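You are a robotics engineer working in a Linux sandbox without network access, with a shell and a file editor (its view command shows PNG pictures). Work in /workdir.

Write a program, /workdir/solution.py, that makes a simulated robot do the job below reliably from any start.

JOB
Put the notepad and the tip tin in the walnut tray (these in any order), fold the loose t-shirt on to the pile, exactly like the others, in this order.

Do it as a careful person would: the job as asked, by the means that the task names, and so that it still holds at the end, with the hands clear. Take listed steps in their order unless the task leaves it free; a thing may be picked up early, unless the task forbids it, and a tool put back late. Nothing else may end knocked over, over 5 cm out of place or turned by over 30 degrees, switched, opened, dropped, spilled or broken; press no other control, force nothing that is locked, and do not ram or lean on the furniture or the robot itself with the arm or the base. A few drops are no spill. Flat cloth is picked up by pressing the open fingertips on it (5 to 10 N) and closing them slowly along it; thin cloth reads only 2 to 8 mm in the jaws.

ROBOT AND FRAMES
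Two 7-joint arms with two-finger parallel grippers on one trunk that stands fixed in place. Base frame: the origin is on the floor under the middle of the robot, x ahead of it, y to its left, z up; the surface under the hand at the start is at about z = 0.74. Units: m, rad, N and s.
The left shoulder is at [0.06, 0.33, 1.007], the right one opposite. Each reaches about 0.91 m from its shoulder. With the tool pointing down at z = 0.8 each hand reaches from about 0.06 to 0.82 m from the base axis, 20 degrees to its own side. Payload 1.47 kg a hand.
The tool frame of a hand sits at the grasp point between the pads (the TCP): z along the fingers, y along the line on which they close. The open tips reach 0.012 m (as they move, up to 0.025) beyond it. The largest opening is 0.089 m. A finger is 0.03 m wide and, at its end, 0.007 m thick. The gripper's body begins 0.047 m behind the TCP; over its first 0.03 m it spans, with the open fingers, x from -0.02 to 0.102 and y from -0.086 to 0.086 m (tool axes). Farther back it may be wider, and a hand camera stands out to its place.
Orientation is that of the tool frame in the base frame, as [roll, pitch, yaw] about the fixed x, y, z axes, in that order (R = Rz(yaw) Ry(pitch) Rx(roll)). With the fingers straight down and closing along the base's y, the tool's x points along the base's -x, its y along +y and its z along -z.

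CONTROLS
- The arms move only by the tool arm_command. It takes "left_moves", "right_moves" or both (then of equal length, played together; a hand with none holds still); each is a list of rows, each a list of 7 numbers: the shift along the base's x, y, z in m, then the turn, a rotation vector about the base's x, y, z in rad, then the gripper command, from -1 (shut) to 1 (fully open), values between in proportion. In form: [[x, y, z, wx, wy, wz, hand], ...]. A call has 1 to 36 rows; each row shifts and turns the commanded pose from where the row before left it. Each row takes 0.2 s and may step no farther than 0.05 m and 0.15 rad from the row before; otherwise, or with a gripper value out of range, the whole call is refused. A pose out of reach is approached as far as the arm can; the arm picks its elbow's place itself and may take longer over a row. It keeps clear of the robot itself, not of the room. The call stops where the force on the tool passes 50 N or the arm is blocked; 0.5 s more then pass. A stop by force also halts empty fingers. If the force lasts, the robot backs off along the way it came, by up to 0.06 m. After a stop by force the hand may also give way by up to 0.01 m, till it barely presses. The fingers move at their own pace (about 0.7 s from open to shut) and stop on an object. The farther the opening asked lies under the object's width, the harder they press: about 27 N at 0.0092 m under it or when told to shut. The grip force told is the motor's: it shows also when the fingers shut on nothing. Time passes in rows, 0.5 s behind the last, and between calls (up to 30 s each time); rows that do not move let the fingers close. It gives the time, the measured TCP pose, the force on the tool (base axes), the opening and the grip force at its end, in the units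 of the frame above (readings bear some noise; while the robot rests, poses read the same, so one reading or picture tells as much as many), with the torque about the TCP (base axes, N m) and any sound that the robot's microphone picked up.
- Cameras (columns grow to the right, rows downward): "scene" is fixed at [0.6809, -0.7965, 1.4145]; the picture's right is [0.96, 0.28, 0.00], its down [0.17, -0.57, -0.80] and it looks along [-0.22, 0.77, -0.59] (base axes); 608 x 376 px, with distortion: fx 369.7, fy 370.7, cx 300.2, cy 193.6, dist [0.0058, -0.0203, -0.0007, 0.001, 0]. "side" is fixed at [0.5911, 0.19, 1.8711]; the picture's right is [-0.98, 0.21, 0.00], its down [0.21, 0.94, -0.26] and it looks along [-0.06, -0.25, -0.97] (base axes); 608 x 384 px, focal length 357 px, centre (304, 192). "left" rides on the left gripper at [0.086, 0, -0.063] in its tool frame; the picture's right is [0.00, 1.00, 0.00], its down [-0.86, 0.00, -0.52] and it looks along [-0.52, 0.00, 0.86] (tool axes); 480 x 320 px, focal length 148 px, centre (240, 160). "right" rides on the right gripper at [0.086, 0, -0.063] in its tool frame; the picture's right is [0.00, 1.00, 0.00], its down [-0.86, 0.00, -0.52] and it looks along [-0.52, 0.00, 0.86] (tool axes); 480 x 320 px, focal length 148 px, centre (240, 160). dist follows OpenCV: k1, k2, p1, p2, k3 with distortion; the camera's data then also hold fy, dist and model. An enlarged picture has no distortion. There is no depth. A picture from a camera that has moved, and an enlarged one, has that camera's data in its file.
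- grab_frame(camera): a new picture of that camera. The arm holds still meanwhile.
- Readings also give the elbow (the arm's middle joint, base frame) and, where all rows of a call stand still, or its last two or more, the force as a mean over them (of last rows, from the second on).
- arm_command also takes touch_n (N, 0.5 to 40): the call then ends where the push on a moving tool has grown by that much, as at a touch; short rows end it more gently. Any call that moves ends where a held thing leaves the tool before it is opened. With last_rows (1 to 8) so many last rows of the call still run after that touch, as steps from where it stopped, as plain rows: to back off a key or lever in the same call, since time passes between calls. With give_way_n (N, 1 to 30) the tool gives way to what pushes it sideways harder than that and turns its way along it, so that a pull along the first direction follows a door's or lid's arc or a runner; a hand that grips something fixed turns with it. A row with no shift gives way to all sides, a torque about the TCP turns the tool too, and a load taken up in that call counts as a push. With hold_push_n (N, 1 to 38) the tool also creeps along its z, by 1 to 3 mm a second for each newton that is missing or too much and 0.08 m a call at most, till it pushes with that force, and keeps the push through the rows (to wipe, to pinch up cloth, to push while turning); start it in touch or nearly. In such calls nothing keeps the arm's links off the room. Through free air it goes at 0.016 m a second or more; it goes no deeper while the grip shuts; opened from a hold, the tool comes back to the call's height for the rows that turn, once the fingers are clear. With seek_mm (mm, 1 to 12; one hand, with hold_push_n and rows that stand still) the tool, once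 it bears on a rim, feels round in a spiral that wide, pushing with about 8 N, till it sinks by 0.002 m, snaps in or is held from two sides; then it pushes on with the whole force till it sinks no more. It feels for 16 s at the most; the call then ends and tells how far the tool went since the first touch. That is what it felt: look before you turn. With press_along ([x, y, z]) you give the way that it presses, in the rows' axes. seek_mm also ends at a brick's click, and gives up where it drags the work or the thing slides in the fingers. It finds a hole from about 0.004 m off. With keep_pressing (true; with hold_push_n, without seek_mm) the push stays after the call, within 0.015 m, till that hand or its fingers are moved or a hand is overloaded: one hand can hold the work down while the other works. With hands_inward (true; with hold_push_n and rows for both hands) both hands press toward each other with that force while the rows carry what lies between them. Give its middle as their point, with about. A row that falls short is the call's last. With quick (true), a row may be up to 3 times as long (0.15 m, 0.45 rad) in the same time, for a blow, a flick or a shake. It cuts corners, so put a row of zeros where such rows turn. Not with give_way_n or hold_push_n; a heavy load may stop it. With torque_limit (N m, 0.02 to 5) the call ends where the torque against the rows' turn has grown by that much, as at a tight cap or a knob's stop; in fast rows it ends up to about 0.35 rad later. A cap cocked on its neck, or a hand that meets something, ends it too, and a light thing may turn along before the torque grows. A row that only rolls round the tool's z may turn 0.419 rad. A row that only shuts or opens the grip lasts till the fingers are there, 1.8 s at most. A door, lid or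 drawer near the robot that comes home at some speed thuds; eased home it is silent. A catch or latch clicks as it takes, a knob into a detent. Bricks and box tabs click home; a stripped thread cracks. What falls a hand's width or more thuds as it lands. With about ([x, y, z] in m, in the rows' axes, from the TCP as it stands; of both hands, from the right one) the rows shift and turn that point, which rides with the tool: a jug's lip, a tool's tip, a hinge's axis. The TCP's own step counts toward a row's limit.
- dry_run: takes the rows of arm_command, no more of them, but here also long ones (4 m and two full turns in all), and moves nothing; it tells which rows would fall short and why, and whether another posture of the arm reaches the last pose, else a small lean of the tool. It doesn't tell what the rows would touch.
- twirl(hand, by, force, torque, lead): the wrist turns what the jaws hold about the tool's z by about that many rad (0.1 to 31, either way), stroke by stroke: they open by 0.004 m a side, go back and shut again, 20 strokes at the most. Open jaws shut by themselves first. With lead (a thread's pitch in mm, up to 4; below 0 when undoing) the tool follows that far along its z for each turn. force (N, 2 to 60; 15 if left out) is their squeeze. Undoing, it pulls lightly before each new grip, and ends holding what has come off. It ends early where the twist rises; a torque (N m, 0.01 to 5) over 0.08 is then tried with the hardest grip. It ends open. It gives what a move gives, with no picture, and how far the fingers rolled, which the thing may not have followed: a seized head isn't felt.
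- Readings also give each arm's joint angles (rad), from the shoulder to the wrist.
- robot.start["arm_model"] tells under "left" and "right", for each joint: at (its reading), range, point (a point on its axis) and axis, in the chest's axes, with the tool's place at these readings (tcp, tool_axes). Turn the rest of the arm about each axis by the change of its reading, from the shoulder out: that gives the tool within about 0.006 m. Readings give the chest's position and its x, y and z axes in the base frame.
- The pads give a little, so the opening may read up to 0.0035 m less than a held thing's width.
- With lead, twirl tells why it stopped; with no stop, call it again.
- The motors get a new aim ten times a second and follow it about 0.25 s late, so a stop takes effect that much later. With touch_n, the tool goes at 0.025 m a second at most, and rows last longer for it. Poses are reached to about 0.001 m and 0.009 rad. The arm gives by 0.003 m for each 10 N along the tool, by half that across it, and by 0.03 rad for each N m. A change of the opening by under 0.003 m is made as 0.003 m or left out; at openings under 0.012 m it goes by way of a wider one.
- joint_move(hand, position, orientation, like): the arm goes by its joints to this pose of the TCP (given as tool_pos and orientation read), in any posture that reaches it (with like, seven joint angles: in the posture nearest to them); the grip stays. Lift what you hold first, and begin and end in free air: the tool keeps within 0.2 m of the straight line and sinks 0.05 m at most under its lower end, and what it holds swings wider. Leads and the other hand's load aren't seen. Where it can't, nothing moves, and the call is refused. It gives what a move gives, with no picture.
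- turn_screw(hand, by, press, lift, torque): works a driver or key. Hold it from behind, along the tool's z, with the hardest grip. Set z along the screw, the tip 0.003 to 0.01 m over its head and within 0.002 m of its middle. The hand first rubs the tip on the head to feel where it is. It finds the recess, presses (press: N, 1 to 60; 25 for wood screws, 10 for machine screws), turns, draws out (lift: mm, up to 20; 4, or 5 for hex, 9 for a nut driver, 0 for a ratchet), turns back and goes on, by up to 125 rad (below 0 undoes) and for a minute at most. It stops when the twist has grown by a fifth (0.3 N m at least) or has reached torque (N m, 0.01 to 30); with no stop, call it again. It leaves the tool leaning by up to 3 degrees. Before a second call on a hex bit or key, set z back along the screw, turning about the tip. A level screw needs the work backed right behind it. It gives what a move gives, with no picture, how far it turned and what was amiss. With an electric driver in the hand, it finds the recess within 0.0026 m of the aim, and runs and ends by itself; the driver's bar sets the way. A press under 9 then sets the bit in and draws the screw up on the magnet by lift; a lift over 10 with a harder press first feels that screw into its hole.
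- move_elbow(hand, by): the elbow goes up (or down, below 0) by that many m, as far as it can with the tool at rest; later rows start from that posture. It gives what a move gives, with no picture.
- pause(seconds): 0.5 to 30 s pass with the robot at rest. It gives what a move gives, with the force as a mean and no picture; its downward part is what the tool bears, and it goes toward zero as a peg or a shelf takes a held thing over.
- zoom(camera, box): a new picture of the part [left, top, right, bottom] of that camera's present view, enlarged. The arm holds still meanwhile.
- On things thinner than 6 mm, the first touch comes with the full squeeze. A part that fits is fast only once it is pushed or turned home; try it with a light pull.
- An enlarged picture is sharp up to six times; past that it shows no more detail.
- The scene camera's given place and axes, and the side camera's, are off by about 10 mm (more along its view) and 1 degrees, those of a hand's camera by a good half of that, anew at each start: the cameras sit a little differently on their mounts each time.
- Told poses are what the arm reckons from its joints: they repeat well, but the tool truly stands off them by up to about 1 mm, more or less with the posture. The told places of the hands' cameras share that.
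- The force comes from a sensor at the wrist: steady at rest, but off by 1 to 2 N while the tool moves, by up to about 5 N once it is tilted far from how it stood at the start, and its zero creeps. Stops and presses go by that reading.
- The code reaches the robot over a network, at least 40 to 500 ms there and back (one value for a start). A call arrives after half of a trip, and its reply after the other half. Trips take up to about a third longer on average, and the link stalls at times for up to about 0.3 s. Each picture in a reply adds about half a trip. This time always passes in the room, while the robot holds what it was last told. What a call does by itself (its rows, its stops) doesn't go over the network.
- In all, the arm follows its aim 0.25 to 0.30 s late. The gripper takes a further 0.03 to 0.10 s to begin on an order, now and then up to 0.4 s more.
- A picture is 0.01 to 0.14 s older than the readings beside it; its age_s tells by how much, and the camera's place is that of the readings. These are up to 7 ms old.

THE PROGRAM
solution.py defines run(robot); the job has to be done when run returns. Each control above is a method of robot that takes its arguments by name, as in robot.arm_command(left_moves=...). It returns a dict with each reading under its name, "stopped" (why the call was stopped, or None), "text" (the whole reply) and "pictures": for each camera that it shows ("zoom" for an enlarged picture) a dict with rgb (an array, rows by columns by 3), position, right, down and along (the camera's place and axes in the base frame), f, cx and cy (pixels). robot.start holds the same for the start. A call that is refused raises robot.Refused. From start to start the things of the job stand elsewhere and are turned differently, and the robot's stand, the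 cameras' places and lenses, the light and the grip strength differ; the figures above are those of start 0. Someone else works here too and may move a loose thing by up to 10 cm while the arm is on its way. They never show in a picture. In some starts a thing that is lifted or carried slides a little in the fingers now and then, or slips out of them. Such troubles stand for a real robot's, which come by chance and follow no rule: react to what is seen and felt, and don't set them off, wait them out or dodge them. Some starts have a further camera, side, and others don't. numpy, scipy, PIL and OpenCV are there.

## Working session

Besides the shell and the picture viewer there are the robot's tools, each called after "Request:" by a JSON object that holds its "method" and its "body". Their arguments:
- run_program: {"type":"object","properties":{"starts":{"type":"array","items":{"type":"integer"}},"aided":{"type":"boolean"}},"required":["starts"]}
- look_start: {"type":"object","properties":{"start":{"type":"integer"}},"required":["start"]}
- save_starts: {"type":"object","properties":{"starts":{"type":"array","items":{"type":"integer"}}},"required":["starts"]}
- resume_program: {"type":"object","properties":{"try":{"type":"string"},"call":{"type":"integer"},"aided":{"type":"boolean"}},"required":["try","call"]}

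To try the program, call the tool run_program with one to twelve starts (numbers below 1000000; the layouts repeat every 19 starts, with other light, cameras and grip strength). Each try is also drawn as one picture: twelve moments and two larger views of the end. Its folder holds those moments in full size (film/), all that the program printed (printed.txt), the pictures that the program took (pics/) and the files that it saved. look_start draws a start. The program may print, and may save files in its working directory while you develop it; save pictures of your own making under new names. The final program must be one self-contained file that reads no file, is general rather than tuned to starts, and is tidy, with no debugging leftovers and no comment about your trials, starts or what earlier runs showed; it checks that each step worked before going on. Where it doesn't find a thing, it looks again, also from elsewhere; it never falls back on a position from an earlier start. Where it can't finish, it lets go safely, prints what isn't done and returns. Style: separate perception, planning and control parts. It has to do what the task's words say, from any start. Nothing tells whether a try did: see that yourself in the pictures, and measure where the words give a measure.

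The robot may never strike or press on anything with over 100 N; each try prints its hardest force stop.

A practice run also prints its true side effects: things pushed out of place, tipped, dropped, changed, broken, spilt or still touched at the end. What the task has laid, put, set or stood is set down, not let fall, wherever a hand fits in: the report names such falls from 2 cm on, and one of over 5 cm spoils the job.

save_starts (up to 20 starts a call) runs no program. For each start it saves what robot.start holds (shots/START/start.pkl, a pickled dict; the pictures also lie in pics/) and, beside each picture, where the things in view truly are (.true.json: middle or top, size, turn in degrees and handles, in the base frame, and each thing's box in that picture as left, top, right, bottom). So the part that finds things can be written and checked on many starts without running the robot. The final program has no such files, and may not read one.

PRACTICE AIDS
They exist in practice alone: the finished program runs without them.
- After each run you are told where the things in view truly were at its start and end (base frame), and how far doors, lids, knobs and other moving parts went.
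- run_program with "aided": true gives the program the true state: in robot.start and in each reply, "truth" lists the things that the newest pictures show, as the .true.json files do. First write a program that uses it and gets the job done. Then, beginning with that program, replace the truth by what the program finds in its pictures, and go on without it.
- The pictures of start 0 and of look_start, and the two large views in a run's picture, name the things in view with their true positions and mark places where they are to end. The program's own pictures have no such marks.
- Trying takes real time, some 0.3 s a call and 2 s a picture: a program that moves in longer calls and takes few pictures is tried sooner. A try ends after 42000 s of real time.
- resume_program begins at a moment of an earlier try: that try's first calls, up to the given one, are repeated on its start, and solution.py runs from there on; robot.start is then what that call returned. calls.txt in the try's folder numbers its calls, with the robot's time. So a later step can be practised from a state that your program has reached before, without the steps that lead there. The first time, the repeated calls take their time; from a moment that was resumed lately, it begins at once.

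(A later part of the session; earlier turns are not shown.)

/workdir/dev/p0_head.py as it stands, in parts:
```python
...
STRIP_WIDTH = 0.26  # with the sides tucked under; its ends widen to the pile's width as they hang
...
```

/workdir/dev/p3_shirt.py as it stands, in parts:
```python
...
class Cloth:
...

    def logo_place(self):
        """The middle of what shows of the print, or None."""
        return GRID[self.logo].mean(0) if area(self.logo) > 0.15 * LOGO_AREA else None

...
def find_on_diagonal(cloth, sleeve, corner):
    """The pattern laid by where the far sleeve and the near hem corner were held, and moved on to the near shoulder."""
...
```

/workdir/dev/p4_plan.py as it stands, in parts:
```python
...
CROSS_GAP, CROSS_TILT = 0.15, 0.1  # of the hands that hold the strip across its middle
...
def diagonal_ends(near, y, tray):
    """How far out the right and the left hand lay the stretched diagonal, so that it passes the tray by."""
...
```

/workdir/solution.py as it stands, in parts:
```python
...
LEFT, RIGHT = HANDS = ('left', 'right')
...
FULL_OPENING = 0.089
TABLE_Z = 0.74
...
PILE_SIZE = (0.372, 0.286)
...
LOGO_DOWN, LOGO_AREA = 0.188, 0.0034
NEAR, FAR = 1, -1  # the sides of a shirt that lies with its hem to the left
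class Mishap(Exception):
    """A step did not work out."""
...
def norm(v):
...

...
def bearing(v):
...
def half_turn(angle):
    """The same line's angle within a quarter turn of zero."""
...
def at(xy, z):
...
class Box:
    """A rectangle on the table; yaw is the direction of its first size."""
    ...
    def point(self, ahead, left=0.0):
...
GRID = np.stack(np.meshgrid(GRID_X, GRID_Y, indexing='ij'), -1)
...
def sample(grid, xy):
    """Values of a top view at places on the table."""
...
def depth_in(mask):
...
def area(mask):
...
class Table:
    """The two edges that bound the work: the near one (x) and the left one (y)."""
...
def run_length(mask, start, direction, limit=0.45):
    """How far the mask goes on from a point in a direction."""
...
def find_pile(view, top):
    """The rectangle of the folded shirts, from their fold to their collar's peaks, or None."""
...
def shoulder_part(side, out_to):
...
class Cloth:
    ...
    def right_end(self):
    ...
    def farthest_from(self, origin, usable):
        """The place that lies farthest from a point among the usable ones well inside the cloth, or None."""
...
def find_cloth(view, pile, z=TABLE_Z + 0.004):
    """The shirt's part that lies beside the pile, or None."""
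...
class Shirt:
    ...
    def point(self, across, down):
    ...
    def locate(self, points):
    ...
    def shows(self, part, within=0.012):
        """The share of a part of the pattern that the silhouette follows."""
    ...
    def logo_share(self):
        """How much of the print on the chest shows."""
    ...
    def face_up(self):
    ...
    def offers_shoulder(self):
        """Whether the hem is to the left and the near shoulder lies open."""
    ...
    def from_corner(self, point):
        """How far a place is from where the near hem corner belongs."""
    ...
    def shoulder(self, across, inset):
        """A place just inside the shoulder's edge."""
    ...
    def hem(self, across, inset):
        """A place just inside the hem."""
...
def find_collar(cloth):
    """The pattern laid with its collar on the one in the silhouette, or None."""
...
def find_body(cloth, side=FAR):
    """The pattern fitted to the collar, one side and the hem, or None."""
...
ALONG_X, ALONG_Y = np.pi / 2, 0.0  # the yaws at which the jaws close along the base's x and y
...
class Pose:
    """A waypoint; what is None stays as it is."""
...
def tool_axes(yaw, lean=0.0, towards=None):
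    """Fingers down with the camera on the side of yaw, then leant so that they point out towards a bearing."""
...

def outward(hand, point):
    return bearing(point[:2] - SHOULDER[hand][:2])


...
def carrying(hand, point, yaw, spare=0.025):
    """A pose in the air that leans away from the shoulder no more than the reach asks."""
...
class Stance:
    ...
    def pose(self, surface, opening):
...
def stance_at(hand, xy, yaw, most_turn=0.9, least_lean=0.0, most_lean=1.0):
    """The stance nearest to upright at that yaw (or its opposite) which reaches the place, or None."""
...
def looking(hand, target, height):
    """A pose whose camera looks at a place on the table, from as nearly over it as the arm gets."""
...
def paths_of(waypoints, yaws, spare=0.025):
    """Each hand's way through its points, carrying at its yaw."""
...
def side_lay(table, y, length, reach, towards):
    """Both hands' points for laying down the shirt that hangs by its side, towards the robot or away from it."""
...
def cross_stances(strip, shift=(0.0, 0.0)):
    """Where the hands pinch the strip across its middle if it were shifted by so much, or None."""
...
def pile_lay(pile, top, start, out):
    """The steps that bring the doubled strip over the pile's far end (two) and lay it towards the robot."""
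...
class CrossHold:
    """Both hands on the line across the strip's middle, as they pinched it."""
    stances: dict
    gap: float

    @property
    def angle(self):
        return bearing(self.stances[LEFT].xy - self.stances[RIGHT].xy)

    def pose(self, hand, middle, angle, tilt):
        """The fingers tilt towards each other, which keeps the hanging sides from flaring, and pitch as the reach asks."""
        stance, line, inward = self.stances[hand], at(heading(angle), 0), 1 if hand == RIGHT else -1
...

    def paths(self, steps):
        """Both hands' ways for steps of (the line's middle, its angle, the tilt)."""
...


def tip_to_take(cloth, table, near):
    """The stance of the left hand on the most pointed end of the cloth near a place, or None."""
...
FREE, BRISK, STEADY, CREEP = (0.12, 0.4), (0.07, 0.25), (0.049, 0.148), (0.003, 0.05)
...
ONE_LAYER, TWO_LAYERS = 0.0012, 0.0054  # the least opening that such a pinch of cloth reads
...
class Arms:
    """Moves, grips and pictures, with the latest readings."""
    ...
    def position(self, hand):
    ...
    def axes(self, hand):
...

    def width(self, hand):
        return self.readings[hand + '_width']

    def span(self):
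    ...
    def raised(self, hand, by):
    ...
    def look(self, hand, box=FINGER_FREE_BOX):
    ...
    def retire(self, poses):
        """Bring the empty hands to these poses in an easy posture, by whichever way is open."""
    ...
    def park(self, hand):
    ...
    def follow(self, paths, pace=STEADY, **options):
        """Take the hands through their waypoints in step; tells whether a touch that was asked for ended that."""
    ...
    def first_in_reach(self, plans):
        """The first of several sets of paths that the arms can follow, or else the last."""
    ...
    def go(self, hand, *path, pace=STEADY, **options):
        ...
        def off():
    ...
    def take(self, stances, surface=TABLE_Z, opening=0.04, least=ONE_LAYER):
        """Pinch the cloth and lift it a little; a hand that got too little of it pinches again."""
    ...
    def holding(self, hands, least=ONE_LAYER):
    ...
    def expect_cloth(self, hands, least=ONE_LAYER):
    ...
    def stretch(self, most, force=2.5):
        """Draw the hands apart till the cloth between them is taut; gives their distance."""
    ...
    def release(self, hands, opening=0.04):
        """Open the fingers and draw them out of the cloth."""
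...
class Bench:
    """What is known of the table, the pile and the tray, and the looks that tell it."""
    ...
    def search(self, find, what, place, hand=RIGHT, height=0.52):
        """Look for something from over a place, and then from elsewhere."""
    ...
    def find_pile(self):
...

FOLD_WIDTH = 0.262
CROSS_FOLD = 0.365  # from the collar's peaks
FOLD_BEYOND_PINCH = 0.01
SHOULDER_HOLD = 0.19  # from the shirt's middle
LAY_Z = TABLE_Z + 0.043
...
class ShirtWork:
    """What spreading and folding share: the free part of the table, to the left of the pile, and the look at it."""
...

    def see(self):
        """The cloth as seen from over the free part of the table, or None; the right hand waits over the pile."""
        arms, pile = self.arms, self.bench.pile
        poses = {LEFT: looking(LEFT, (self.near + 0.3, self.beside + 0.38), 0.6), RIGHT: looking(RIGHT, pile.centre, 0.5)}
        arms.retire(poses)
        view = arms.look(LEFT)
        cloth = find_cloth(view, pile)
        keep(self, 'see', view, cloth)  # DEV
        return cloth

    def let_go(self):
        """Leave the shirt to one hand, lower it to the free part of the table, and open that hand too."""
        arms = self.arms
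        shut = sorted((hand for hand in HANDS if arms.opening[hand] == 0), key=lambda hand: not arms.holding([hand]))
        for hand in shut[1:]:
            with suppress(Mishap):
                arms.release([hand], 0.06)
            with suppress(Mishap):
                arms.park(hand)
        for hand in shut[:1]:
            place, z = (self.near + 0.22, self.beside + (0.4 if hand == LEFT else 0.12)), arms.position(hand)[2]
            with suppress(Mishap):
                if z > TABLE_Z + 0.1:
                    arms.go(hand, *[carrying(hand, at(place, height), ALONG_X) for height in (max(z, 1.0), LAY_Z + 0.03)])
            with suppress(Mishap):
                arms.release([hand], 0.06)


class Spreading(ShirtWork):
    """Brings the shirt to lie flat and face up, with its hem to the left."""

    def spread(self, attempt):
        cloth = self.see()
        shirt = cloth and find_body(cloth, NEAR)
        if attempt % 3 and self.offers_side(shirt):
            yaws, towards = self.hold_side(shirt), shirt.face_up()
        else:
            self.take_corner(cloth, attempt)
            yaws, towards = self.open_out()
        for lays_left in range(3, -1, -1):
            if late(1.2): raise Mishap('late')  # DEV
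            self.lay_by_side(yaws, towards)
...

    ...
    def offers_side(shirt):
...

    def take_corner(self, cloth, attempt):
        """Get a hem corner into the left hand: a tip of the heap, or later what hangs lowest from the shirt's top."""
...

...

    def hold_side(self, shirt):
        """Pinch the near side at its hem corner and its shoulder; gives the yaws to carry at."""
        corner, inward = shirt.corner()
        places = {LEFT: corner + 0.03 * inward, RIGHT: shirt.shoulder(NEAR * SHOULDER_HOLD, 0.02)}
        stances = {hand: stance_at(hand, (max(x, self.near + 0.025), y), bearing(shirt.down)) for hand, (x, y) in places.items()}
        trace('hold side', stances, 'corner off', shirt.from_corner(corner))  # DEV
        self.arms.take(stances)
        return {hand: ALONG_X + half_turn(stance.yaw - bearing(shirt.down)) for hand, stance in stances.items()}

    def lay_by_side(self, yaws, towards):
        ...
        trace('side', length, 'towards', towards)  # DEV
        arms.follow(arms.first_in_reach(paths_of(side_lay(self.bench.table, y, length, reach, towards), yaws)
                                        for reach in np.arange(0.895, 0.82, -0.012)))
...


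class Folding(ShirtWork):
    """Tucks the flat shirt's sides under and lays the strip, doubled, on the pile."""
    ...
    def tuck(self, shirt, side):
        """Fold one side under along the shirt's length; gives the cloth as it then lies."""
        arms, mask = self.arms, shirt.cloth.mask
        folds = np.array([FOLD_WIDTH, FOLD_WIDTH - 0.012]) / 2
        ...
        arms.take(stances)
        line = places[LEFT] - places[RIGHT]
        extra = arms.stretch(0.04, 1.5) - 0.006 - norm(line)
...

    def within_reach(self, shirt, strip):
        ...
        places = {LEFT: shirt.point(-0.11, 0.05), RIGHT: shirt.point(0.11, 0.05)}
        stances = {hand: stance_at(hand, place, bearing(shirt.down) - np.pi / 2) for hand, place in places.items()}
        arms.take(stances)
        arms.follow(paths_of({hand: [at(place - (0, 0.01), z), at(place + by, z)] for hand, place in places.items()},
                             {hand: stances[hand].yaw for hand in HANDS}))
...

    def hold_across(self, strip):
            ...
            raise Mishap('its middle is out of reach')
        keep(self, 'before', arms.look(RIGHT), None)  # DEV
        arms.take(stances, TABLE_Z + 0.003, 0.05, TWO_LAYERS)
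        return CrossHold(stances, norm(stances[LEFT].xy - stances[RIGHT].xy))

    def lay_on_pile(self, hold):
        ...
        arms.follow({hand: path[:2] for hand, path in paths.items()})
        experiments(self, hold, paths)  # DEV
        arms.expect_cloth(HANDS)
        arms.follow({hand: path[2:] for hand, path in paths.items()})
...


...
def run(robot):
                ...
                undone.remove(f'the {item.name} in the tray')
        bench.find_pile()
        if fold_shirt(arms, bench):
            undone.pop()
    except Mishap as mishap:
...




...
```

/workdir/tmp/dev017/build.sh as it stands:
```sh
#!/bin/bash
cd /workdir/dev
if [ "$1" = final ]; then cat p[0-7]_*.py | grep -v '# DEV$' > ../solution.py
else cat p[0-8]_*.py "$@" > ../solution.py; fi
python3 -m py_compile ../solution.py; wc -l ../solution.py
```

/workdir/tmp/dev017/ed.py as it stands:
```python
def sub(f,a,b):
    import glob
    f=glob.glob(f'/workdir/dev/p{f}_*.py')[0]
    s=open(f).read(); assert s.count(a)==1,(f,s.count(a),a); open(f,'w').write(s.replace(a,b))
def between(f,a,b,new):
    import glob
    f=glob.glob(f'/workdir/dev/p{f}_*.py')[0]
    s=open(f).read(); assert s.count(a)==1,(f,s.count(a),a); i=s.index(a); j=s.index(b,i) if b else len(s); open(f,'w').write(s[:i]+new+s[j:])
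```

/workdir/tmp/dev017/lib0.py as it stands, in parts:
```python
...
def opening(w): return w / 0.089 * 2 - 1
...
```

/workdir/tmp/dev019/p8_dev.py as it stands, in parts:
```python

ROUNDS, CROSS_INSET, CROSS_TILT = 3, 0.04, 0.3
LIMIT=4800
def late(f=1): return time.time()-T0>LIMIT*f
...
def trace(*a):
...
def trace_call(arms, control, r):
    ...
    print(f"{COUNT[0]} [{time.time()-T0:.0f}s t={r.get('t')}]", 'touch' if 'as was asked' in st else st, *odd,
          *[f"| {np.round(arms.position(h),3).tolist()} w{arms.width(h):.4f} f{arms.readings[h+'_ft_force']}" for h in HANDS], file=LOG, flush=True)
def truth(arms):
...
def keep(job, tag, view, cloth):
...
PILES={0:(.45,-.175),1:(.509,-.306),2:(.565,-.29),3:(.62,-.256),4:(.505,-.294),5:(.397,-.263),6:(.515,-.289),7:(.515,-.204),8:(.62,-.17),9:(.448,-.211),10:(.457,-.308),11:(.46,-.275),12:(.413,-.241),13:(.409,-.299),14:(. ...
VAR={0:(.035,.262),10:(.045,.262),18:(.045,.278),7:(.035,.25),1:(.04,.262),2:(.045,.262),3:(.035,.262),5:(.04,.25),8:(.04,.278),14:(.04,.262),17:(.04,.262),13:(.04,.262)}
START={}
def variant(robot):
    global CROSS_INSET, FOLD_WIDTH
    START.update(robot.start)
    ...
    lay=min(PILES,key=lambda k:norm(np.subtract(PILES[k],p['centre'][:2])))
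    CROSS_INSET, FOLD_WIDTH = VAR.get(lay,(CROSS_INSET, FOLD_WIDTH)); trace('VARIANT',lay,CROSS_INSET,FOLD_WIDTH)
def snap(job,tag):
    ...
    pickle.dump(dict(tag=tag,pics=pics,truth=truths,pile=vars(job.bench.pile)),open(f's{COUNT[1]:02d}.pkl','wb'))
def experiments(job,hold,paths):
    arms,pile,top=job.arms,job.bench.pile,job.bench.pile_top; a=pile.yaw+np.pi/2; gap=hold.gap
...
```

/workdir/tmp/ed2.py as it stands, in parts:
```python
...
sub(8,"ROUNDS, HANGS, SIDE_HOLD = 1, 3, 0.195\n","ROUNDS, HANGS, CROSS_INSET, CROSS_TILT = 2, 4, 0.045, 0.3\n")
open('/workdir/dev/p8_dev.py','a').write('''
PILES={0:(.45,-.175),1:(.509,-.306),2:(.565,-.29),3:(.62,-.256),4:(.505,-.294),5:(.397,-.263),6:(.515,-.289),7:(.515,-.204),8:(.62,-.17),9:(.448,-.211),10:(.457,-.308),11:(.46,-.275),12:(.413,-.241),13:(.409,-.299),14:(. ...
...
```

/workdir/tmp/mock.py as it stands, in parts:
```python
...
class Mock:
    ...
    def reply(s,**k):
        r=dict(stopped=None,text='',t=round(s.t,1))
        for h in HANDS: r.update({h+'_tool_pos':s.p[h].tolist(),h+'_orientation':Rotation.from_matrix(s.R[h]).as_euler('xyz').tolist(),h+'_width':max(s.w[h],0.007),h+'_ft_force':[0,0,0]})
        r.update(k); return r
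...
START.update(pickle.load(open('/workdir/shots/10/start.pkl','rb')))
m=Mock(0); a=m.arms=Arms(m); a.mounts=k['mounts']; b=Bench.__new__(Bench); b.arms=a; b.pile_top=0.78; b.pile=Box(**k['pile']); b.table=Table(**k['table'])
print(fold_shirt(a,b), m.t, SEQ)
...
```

```bash
cd /workdir; cat > tmp/ed9.py <<'E'
import sys; sys.path.insert(0,'/workdir/dev')
from ed import *
between(7,"FOLD_WIDTH = 0.262","SHOULDER_HOLD",'''FOLD_INSIDE_PINCH = 0.005
''')
between(7,"    @property\n    def near(self):","    @property\n    def beside",'''    @property
    def near(self):
        """The x at which the work begins: the table's edge, if that leaves the arms room."""
        return max(self.bench.table.near, 0.25)

''')
between(7,"    def see(self):","class Spreading",'''    def see(self):
        """The cloth as seen from over the free part of the table, or None."""
        arms = self.arms
        arms.retire({LEFT: looking(LEFT, (self.near + 0.3, self.beside + 0.38), 0.6), RIGHT: WAITING})
        view = arms.look(LEFT)
        cloth = find_cloth(view, self.bench.pile)
        keep(self, 'see', view, cloth)  # DEV
        return cloth

    def let_go(self):
        """Leave the shirt to one hand, lower it to the free part of the table, and open that hand too."""
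        arms = self.arms
        shut = sorted((hand for hand in HANDS if arms.opening[hand] == 0), key=lambda hand: not arms.holding([hand]))
        for hand in shut[1:]:
            with suppress(Mishap):
                arms.release([hand], 0.06)
            with suppress(Mishap):
                arms.park(hand)
        for hand in shut[:1]:
            place, z = (self.near + 0.22, self.beside + (0.4 if hand == LEFT else 0.15)), arms.position(hand)[2]
            with suppress(Mishap):
                if z > TABLE_Z + 0.12:
                    arms.go(hand, *[carrying(hand, at(place, height), arms.yaw(hand)) for height in (max(z, 1.0), LAY_Z + 0.06)])
            with suppress(Mishap):
                arms.release([hand], 0.06)


''')
between(7,"    def spread(self, attempt):","        for lays_left",'''    def spread(self, attempt):
        cloth = self.see()
        shirt = cloth and find_body(cloth, NEAR)
        if attempt % 3 and self.offers_side(shirt):
            yaws, towards = self.hold_side(shirt), shirt.face_up()
        else:
            yaws, towards = self.unfurl(self.take_up(cloth, attempt))
''')
between(7,"    def take_corner(self","    def hold_side(",'''    def take_up(self, cloth, attempt):
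        """Get the shirt into the left hand; tells whether that is by its top, or else by what may be a hem corner."""
        arms, bench = self.arms, self.bench
        if cloth is None or area(cloth.mask) < 0.02:
            arms.take({LEFT: stance_at(LEFT, bench.pile.point(0.11, 0.07), ALONG_Y, most_turn=1.5)}, bench.pile_top + 0.005)
            return True
        shirt = find_collar(cloth)
        if shirt:
            for across in (SHOULDER_HOLD, -SHOULDER_HOLD, 0.1, -0.1):
                place = shirt.shoulder(across, 0.02)
                stance = stance_at(LEFT, place, bearing(shirt.down), most_turn=1.5)
                if stance and sample(bench.free() & (depth_in(cloth.mask) > 0.01), place)[0]:
                    arms.take({LEFT: stance})
                    return True
        self.take_tip(cloth.right_end() if attempt else cloth.centre + (0, 0.3))
        return attempt % 2 == 1

    def take_tip(self, near):
        """Pinch a pointed end of the cloth near a place with the left hand."""
        bench = self.bench
        cloth = bench.search(lambda view: find_cloth(view, bench.pile, TABLE_Z + 0.008), 'it',
                             (self.near + 0.27, np.clip(near[1] - 0.2, self.beside + 0.2, 0.65)), LEFT, 0.48)
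        stance = tip_to_take(cloth, bench.free(), near)
        trace('tip', near, stance)  # DEV
        self.arms.take({LEFT: stance}, opening=0.045)

    def draw_line(self):
        """Hang the shirt from the left hand, and draw it out so that its lowest end trails on the table."""
        arms, x, y = self.arms, self.near + 0.2, min(self.beside + 0.06, 0.11)
        lift = [arms.raised(LEFT, 0.07), carrying(LEFT, (x, y + 0.2, 1.3), (arms.yaw(LEFT) + ALONG_X) / 2),
                carrying(LEFT, (x, y + 0.08, 1.62), ALONG_X), carrying(LEFT, (x, y, 1.57), ALONG_X)]
        arms.follow({LEFT: lift, RIGHT: [WAITING]}, BRISK)
        arms.go(LEFT, *[carrying(LEFT, point, ALONG_X) for point in ((x, y + 0.3, 1.37), (x, y + 0.66, 1.13))])
        arms.expect_cloth([LEFT])

    def change_ends(self):
        """Lay out what the left hand holds, and take the end that hung lowest instead."""
        arms = self.arms
        self.draw_line()
        arms.go(LEFT, carrying(LEFT, at(arms.position(LEFT), LAY_Z + 0.04), ALONG_X))
        arms.release([LEFT], 0.06)
        cloth = self.see()
        if cloth is None:
            raise Mishap('it is not to be seen')
        self.take_tip(cloth.right_end())

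    def unfurl(self, by_top):
        """Get a hem corner into the left hand and that side's shoulder into the right.

        What hangs lowest from the shirt's top is a hem corner, and the other way round.
        Gives the yaws to carry at, and whether the shirt's face was up.
        """
        changes = int(by_top)
        for in_doubt in (False, True, False, True):
            if late(1.1): raise Mishap('late')  # DEV
            for _ in range(changes):
                self.change_ends()
            shirt, by_top = self.open_out()
            if shirt:
                stance = stance_at(RIGHT, shirt.shoulder(NEAR * SHOULDER_HOLD, 0.02), bearing(shirt.down), most_turn=1.2)
                trace('shoulder', stance)  # DEV
                yaw = self.arms.take({RIGHT: stance})[RIGHT].yaw
                # Where the hem's half covers the print, the corner is pinched from the shirt's other face.
                twist = -1.2 if 0.1 < shirt.logo_share() < 0.7 else 0.6
                return {RIGHT: ALONG_X + yaw - bearing(shirt.down), LEFT: ALONG_X + twist}, shirt.face_up()
            changes = 1 if by_top or in_doubt else 2
        raise Mishap('it does not open out')

    def open_out(self):
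        """Lay the shirt out between the left hand and its farthest end.

        Gives the shirt if its near shoulder then lies open, and whether the left hand is seen to be at its top.
        """
        arms, pile, free = self.arms, self.bench.pile, self.bench.free()
        self.draw_line()
        arms.go(RIGHT, looking(RIGHT, (self.near + 0.24, min(self.beside + 0.12, 0.18)), 0.45), pace=FREE)
        view = arms.look(RIGHT)
        cloth = find_cloth(view, pile, TABLE_Z + 0.01)
        keep(self, 'line', view, cloth)  # DEV
        for _ in range(3):
            end = cloth and cloth.farthest_from(arms.position(LEFT)[:2], free)
            if end is None:
                break
            arms.take({RIGHT: stance_at(RIGHT, end, ALONG_X, most_turn=1.2)}, opening=0.055)
            end, corner = self.lay_diagonal()
            on_pile = end[1] < self.beside - 0.1
            arms.go(RIGHT, looking(RIGHT, end + (-0.22, 0.27), 0.5), pace=FREE)
            view = arms.look(RIGHT)
            cloth = find_cloth(view, pile, margin=-1 if on_pile else 0.012)
            keep(self, 'diag', view, cloth)  # DEV
            if cloth is None:
                break
            shirt = find_on_diagonal(cloth, end, corner) if on_pile else find_collar(cloth)
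            if shirt: trace('left at', shirt.locate(corner), 'shoulder', shirt.shows(shoulder_part(NEAR, 0.2)), 'logo', shirt.logo_share())  # DEV
            if cloth.logo_within(0.36, corner) or shirt and shirt.from_corner(corner) > 0.4:
                return None, True
            if shirt and shirt.offers_shoulder() and shirt.from_corner(corner) < 0.13:
                return shirt, False
            if on_pile:
                break
            free = self.bench.free() & (GRID[..., 0] < end[0] - 0.05)
        return None, False

    def lay_diagonal(self):
        """Stretch the shirt between both hands, lay it away from the robot and open the right one; gives both places."""
        arms, yaws = self.arms, dict.fromkeys(HANDS, ALONG_X)
        # The near shoulder comes to lie about 0.37 to the left of the right hand, which has to get there.
        y = min(self.beside + 0.03, np.interp(self.near, (0.25, 0.33), (0.31, 0.37)) - 0.37, self.bench.table.left - 0.92)
        z = LAY_Z + (0.015 if y > self.beside else 0.05)
        right, left = diagonal_ends(self.near, y, self.bench.tray)
        x, gap = max(right - 0.45, 0.22), min(arms.span() + 0.03, 0.68)
        lift = paths_of({RIGHT: [(x + 0.06, y + 0.03, 1.25)], LEFT: [(x + 0.06, y + 0.03 + gap, 1.25)]}, yaws, 0.07)
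        arms.follow({RIGHT: [arms.raised(RIGHT, 0.04)] + lift[RIGHT], LEFT: [Pose()] + lift[LEFT]}, BRISK)
        length = arms.stretch(0.85 - gap) - 0.015
        trace('diagonal', length, y, right, left)  # DEV
        along = np.array([left - right, np.sqrt(length ** 2 - (left - right) ** 2), 0])
        ways = (np.array([(x, y, 1.2), (far, y, z)]) for far in right - np.arange(0, 0.07, 0.015))
        arms.follow(arms.first_in_reach(paths_of({RIGHT: way, LEFT: way + along}, yaws) for way in ways))
        places = arms.position(RIGHT)[:2], arms.position(LEFT)[:2]
        arms.release([RIGHT], 0.06)
        return places

''')
sub(7,'''(max(x, self.near + 0.025), y), bearing(shirt.down)) for hand, (x, y) in places.items()}
        trace('hold side', stances, 'corner off', shirt.from_corner(corner))  # DEV
        self.arms.take(stances)
        return {hand: ALONG_X + half_turn(stance.yaw - bearing(shirt.down)) for hand, stance in stances.items()}
''','''(max(x, edge), y), bearing(shirt.down)) for hand, (x, y) in places.items()}
        trace('hold side', stances, 'corner off', shirt.from_corner(corner))  # DEV
        return {hand: ALONG_X + half_turn(stance.yaw - bearing(shirt.down)) for hand, stance in self.arms.take(stances).items()}
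''')
sub(7,"        corner, inward = shirt.corner()\n","        (corner, inward), edge = shirt.corner(), self.bench.table.near + 0.025\n")
sub(7,"side_lay(self.bench.table, y,","side_lay(self.near, y,")
between(7,"        arms, mask = self.arms, shirt.cloth.mask","        line = places[LEFT]",'''        arms, collar = self.arms, find_collar(shirt.cloth)
        folds = STRIP_WIDTH / 2 + np.array([0.007, 0.003])  # at the shoulder and the hem; the middle draws in
        if side == FAR:
            made = [run_length(shirt.cloth.mask, start, shirt.across) for start in (collar.point(0, 0.1), shirt.point(0, 0.62))]
            trace('near fold', np.array(made))  # DEV
            folds += np.clip(0.5 * (folds - made), -0.012, 0.012)
        top, bottom = side * (folds + FOLD_INSIDE_PINCH)
        places = {RIGHT: collar.shoulder(top, 0.022), LEFT: shirt.hem(bottom, 0.022)}
        stances = arms.take({hand: stance_at(hand, places[hand], bearing(shirt.down)) for hand in HANDS})
        trace('tuck', top, bottom, stances)  # DEV
''')
sub(7,'''        stances = {hand: stance_at(hand, place, bearing(shirt.down) - np.pi / 2) for hand, place in places.items()}
        arms.take(stances)
''','''        stances = arms.take({hand: stance_at(hand, place, bearing(shirt.down) - np.pi / 2) for hand, place in places.items()})
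''')
sub(7,'''        keep(self, 'before', arms.look(RIGHT), None)  # DEV
        arms.take(stances, TABLE_Z + 0.003, 0.05, TWO_LAYERS)
''','''        stances = arms.take(stances, TABLE_Z + 0.003, 0.055, TWO_LAYERS)
''')
sub(7,"        experiments(self, hold, paths)  # DEV\n","")
sub(7,'''        self.see()
        keep(self, 'after', arms.look(RIGHT), None)  # DEV
''','''        dev_after(self)  # DEV
''')
sub(7,"        bench.find_pile()\n        if fold","        bench.find_pile()\n        dev_before(arms, bench)  # DEV\n        if fold")
sub(3,'''    def logo_place(self):''','''    def logo_within(self, distance, point):
        return area(self.logo & (np.linalg.norm(GRID - point, axis=-1) < distance)) > 0.15 * LOGO_AREA

    def logo_place(self):''')
sub(5,'''    def width(self, hand):''','''    def yaw(self, hand):
        return bearing(self.axes(hand)[:, 0])

    def width(self, hand):''')
sub(4,'''def outward(hand, point):''','''WAITING = Pose(np.array([0.48, -0.36, 1.15]), tool_axes(0, 0.1), FULL_OPENING)  # the right hand, out of the left one's way


def outward(hand, point):''')
E
python3 tmp/ed9.py
python3 - <<'E'
s=open('/workdir/dev/p8_dev.py').read()
s=s.replace("ROUNDS, CROSS_INSET, CROSS_TILT = 3, 0.04, 0.3\nLIMIT=4800","ROUNDS=6\nLIMIT=4500; LAYS=2")
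s=s.replace("""f{arms.readings[h+'_ft_force']}" for h in HANDS]""","""f{arms.readings[h+'_ft_force']} j{np.round(arms.readings[h+'_joint angles'],1).tolist()}" for h in HANDS]""")
i=s.index('VAR={'); j=s.index('START={}')
s=s[:i]+"VAR={}\n"+s[j:]
s=s.replace("global CROSS_INSET, FOLD_WIDTH","global STRIP_WIDTH, CROSS_GAP, CROSS_TILT")
s=s.replace("    CROSS_INSET, FOLD_WIDTH = VAR.get(lay,(CROSS_INSET, FOLD_WIDTH)); trace('VARIANT',lay,CROSS_INSET,FOLD_WIDTH)","    START['layout']=lay; next_variant()")
i=s.index('def experiments(')
s=s[:i]+'''DONE=[0]
def next_variant():
    global STRIP_WIDTH, CROSS_GAP, CROSS_TILT
    v=VAR.get(START.get('layout'))
    if v: STRIP_WIDTH, CROSS_GAP, CROSS_TILT = v[min(DONE[0],len(v)-1)]
    trace('VARIANT',START.get('layout'),STRIP_WIDTH, CROSS_GAP, CROSS_TILT)
def pile_views(job,tag):
    arms,pile=job.arms,job.bench.pile
    arms.retire({LEFT: looking(LEFT,(0.55,0.5),0.55), RIGHT: looking(RIGHT, pile.centre, 0.5)})
    keep(job,tag,arms.look(RIGHT),None)
    arms.go(RIGHT, looking(RIGHT, pile.point(0.06), 0.36), pace=FREE); keep(job,tag+'2',arms.look(RIGHT),None)
def dev_before(arms,bench):
    job=ShirtWork(arms,bench); keep(job,'before',arms.look(RIGHT),None)
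def dev_after(job):
    pile_views(job,'after'); snap(job,'after')
    DONE[0]+=1; next_variant()
    if DONE[0]<LAYS: raise Mishap('forced redo')
'''
open('/workdir/dev/p8_dev.py','w').write(s)
E
cat > dev/lg.sh <<'E'
#!/bin/bash
# lg.sh RUN START : compact log (J=1 keeps the joints)
if [ -z "$J" ]; then X='s/ j\[[^]]*\]//g;'; fi
sed -E "$X"'s/ f\[[^]]*\]//g; s/out of reach, approached as far as the arm can/SHORT/g; s/(KEEP|SNAP) ([0-9]+ [a-z0-9]+ call [0-9]+).*/\1 \2/; s/\[[0-9]+s (t=[0-9.]+)\]/\1/; s/, /,/g' /workdir/runs/$1_start$2/log.txt | grep -v 't=None'
E
cat > tmp/air3.py <<'E'
def run(robot):
    arms=Arms(robot); out=open('air.txt','w')
    for h in (RIGHT,LEFT): arms.park(h)
    def J(name,r=''): print(f'  {name:8}',*[f"{arms.position(h).round(2)} {np.round(arms.readings[h+'_joint angles'],1)[[0,1,2,4,6]]}" for h in HANDS],r,file=out,flush=True)
    def step(name,paths,pace=STEADY):
        for k in range(max(map(len,paths.values()))):
            p={h:[v[min(k,len(v)-1)]] for h,v in paths.items()}
            for q in p.values(): q[0].position[2]=max(q[0].position[2],0.9)
            try: arms.follow(p,pace); J(name,'OFF %.3f'%arms.off({h:q[0] for h,q in p.items()}) if arms.off({h:q[0] for h,q in p.items()})>0.004 else '')
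            except Mishap as e: J(name,e); return
    class S:
        length=0.685
        def sides(s,x): return (0.13,),(0.13,)
    sel=[(0,.23),(5,.18),(17,.18)] if robot.start['left_tool_pos'][0]>0.42 and robot.start['left_tool_pos'][0]<0.43 else [(10,.23),(7,.28),(3,.38)]
    for lay,near in sel:
        b=Bench.__new__(Bench); b.arms=arms; b.pile_top=0.78; b.pile=Box(np.array(PILES[lay]),PILE_SIZE,0); b.table=Table(near,PILES[lay][1]+1.1)
        f=Folding(arms,b); print(lay,file=out)
        arms.retire({LEFT: looking(LEFT, (f.near + 0.3, f.beside + 0.38), 0.6), RIGHT: WAITING}); J('see')
        s=S(); s.axis=Box(np.array([f.near+0.175,min(f.beside+0.70,0.68)]),(0.68,0.286),1.62)
        st=cross_stances(s); print(st,file=out)
        if not st: continue
        step('hover',{h:[q.pose(0.875,0.055)] for h,q in st.items()},FREE)
        hold=CrossHold(st,0.15); pile,top=b.pile,b.pile_top
        middle, angle = (hold.stances[LEFT].xy + hold.stances[RIGHT].xy) / 2, hold.angle
        step('lift',hold.paths([(at(middle - (0, 0.05), 1.05), angle + 0.1, CROSS_TILT / 2),(at(middle - (0, 0.13), top + 0.41), angle + 0.5, CROSS_TILT)]))
        step('lay',hold.paths(pile_lay(pile, top, middle, 0.19)))
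E
dev/build.sh; python3 -m pyflakes solution.py 2>/dev/null | head; sed -i "s/^SEQ=seq('10:k01_see 10:k01_see.*/SEQ=seq('10:k01_see 10:k01_see 10:k02_line 10:k03_diag 10:k04_see 10:k05_see 10:k06_see 10:k09_after 10:k09_after'); LAYS=1; STRIP_WIDTH=0.265/; s/b.table=Table(\*\*k\['table'\])/b.table=Table(**k['table']); b.tray=Box(np.array([0.76,-0.33]),TRAY_SIZE,0)/; s/r.update({h+'_tool_pos'/r.update({h+'_joint angles':[0]*7,h+'_tool_pos'/" tmp/mock.py; timeout 300 python3 tmp/mock.py 2>&1 | tail -20
```

```text
1602 ../solution.py
True 114.40000000000073 []
[]
Traceback (most recent call last):
  File "/workdir/tmp/mock.py", line 46, in <module>
    try: s.spread(1)
         ~~~~~~~~^^^
  File "<string>", line 1251, in spread
  File "<string>", line 1327, in unfurl
  File "<string>", line 1312, in change_ends
  File "<string>", line 1219, in see
  File "<string>", line 882, in look
  File "<string>", line 853, in call
  File "/workdir/tmp/mock.py", line 34, in zoom
    k=pickle.load(open(R+SEQ.pop(0).replace(':','/')+'.pkl','rb')); s.arms.mounts=k['mounts']
                         ~~~~~~~^^^
IndexError: pop from empty list
```

```bash
cd /workdir; ls; wc -l dev/*.py; cat dev/build.sh; cat tmp/air3.py
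```

```text
__pycache__
dev
pics
runs
shots
solution.py
start0
tmp
    17 dev/e1.py
    47 dev/e10.py
    21 dev/e11.py
    30 dev/e2.py
    45 dev/e3.py
    39 dev/e4.py
    23 dev/e5.py
    20 dev/e6.py
    24 dev/e7.py
    16 dev/e8.py
    32 dev/e9.py
     8 dev/ed.py
    31 dev/kv.py
   199 dev/lib0.py
   125 dev/p0_head.py
   131 dev/p1_see.py
   110 dev/p2_find.py
   227 dev/p3_shirt.py
   232 dev/p4_plan.py
   194 dev/p5_ctl.py
   168 dev/p6_job.py
   347 dev/p7_fold.py
    68 dev/p8_dev.py
    42 dev/util.py
  2196 total
#!/bin/bash
cd /workdir/dev
if [ "$1" = final ]; then cat p[0-7]_*.py | grep -v '# DEV$' > ../solution.py
else cat p[0-8]_*.py "$@" > ../solution.py; fi
python3 -m py_compile ../solution.py; wc -l ../solution.py
def run(robot):
    arms=Arms(robot); out=open('air.txt','w')
    for h in (RIGHT,LEFT): arms.park(h)
    def J(name,r=''): print(f'  {name:8}',*[f"{arms.position(h).round(2)} {np.round(arms.readings[h+'_joint angles'],1)[[0,1,2,4,6]]}" for h in HANDS],r,file=out,flush=True)
    def step(name,paths,pace=STEADY):
        for k in range(max(map(len,paths.values()))):
            p={h:[v[min(k,len(v)-1)]] for h,v in paths.items()}
            for q in p.values(): q[0].position[2]=max(q[0].position[2],0.9)
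            try: arms.follow(p,pace); J(name,'OFF %.3f'%arms.off({h:q[0] for h,q in p.items()}) if arms.off({h:q[0] for h,q in p.items()})>0.004 else '')
            except Mishap as e: J(name,e); return
    class S:
        length=0.685
        def sides(s,x): return (0.13,),(0.13,)
    sel=[(0,.23),(5,.18),(17,.18)] if robot.start['left_tool_pos'][0]>0.42 and robot.start['left_tool_pos'][0]<0.43 else [(10,.23),(7,.28),(3,.38)]
    for lay,near in sel:
        b=Bench.__new__(Bench); b.arms=arms; b.pile_top=0.78; b.pile=Box(np.array(PILES[lay]),PILE_SIZE,0); b.table=Table(near,PILES[lay][1]+1.1)
        f=Folding(arms,b); print(lay,file=out)
        arms.retire({LEFT: looking(LEFT, (f.near + 0.3, f.beside + 0.38), 0.6), RIGHT: WAITING}); J('see')
        s=S(); s.axis=Box(np.array([f.near+0.175,min(f.beside+0.70,0.68)]),(0.68,0.286),1.62)
        st=cross_stances(s); print(st,file=out)
        if not st: continue
        step('hover',{h:[q.pose(0.875,0.055)] for h,q in st.items()},FREE)
        hold=CrossHold(st,0.15); pile,top=b.pile,b.pile_top
        middle, angle = (hold.stances[LEFT].xy + hold.stances[RIGHT].xy) / 2, hold.angle
        step('lift',hold.paths([(at(middle - (0, 0.05), 1.05), angle + 0.1, CROSS_TILT / 2),(at(middle - (0, 0.13), top + 0.41), angle + 0.5, CROSS_TILT)]))
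        step('lay',hold.paths(pile_lay(pile, top, middle, 0.19)))
```

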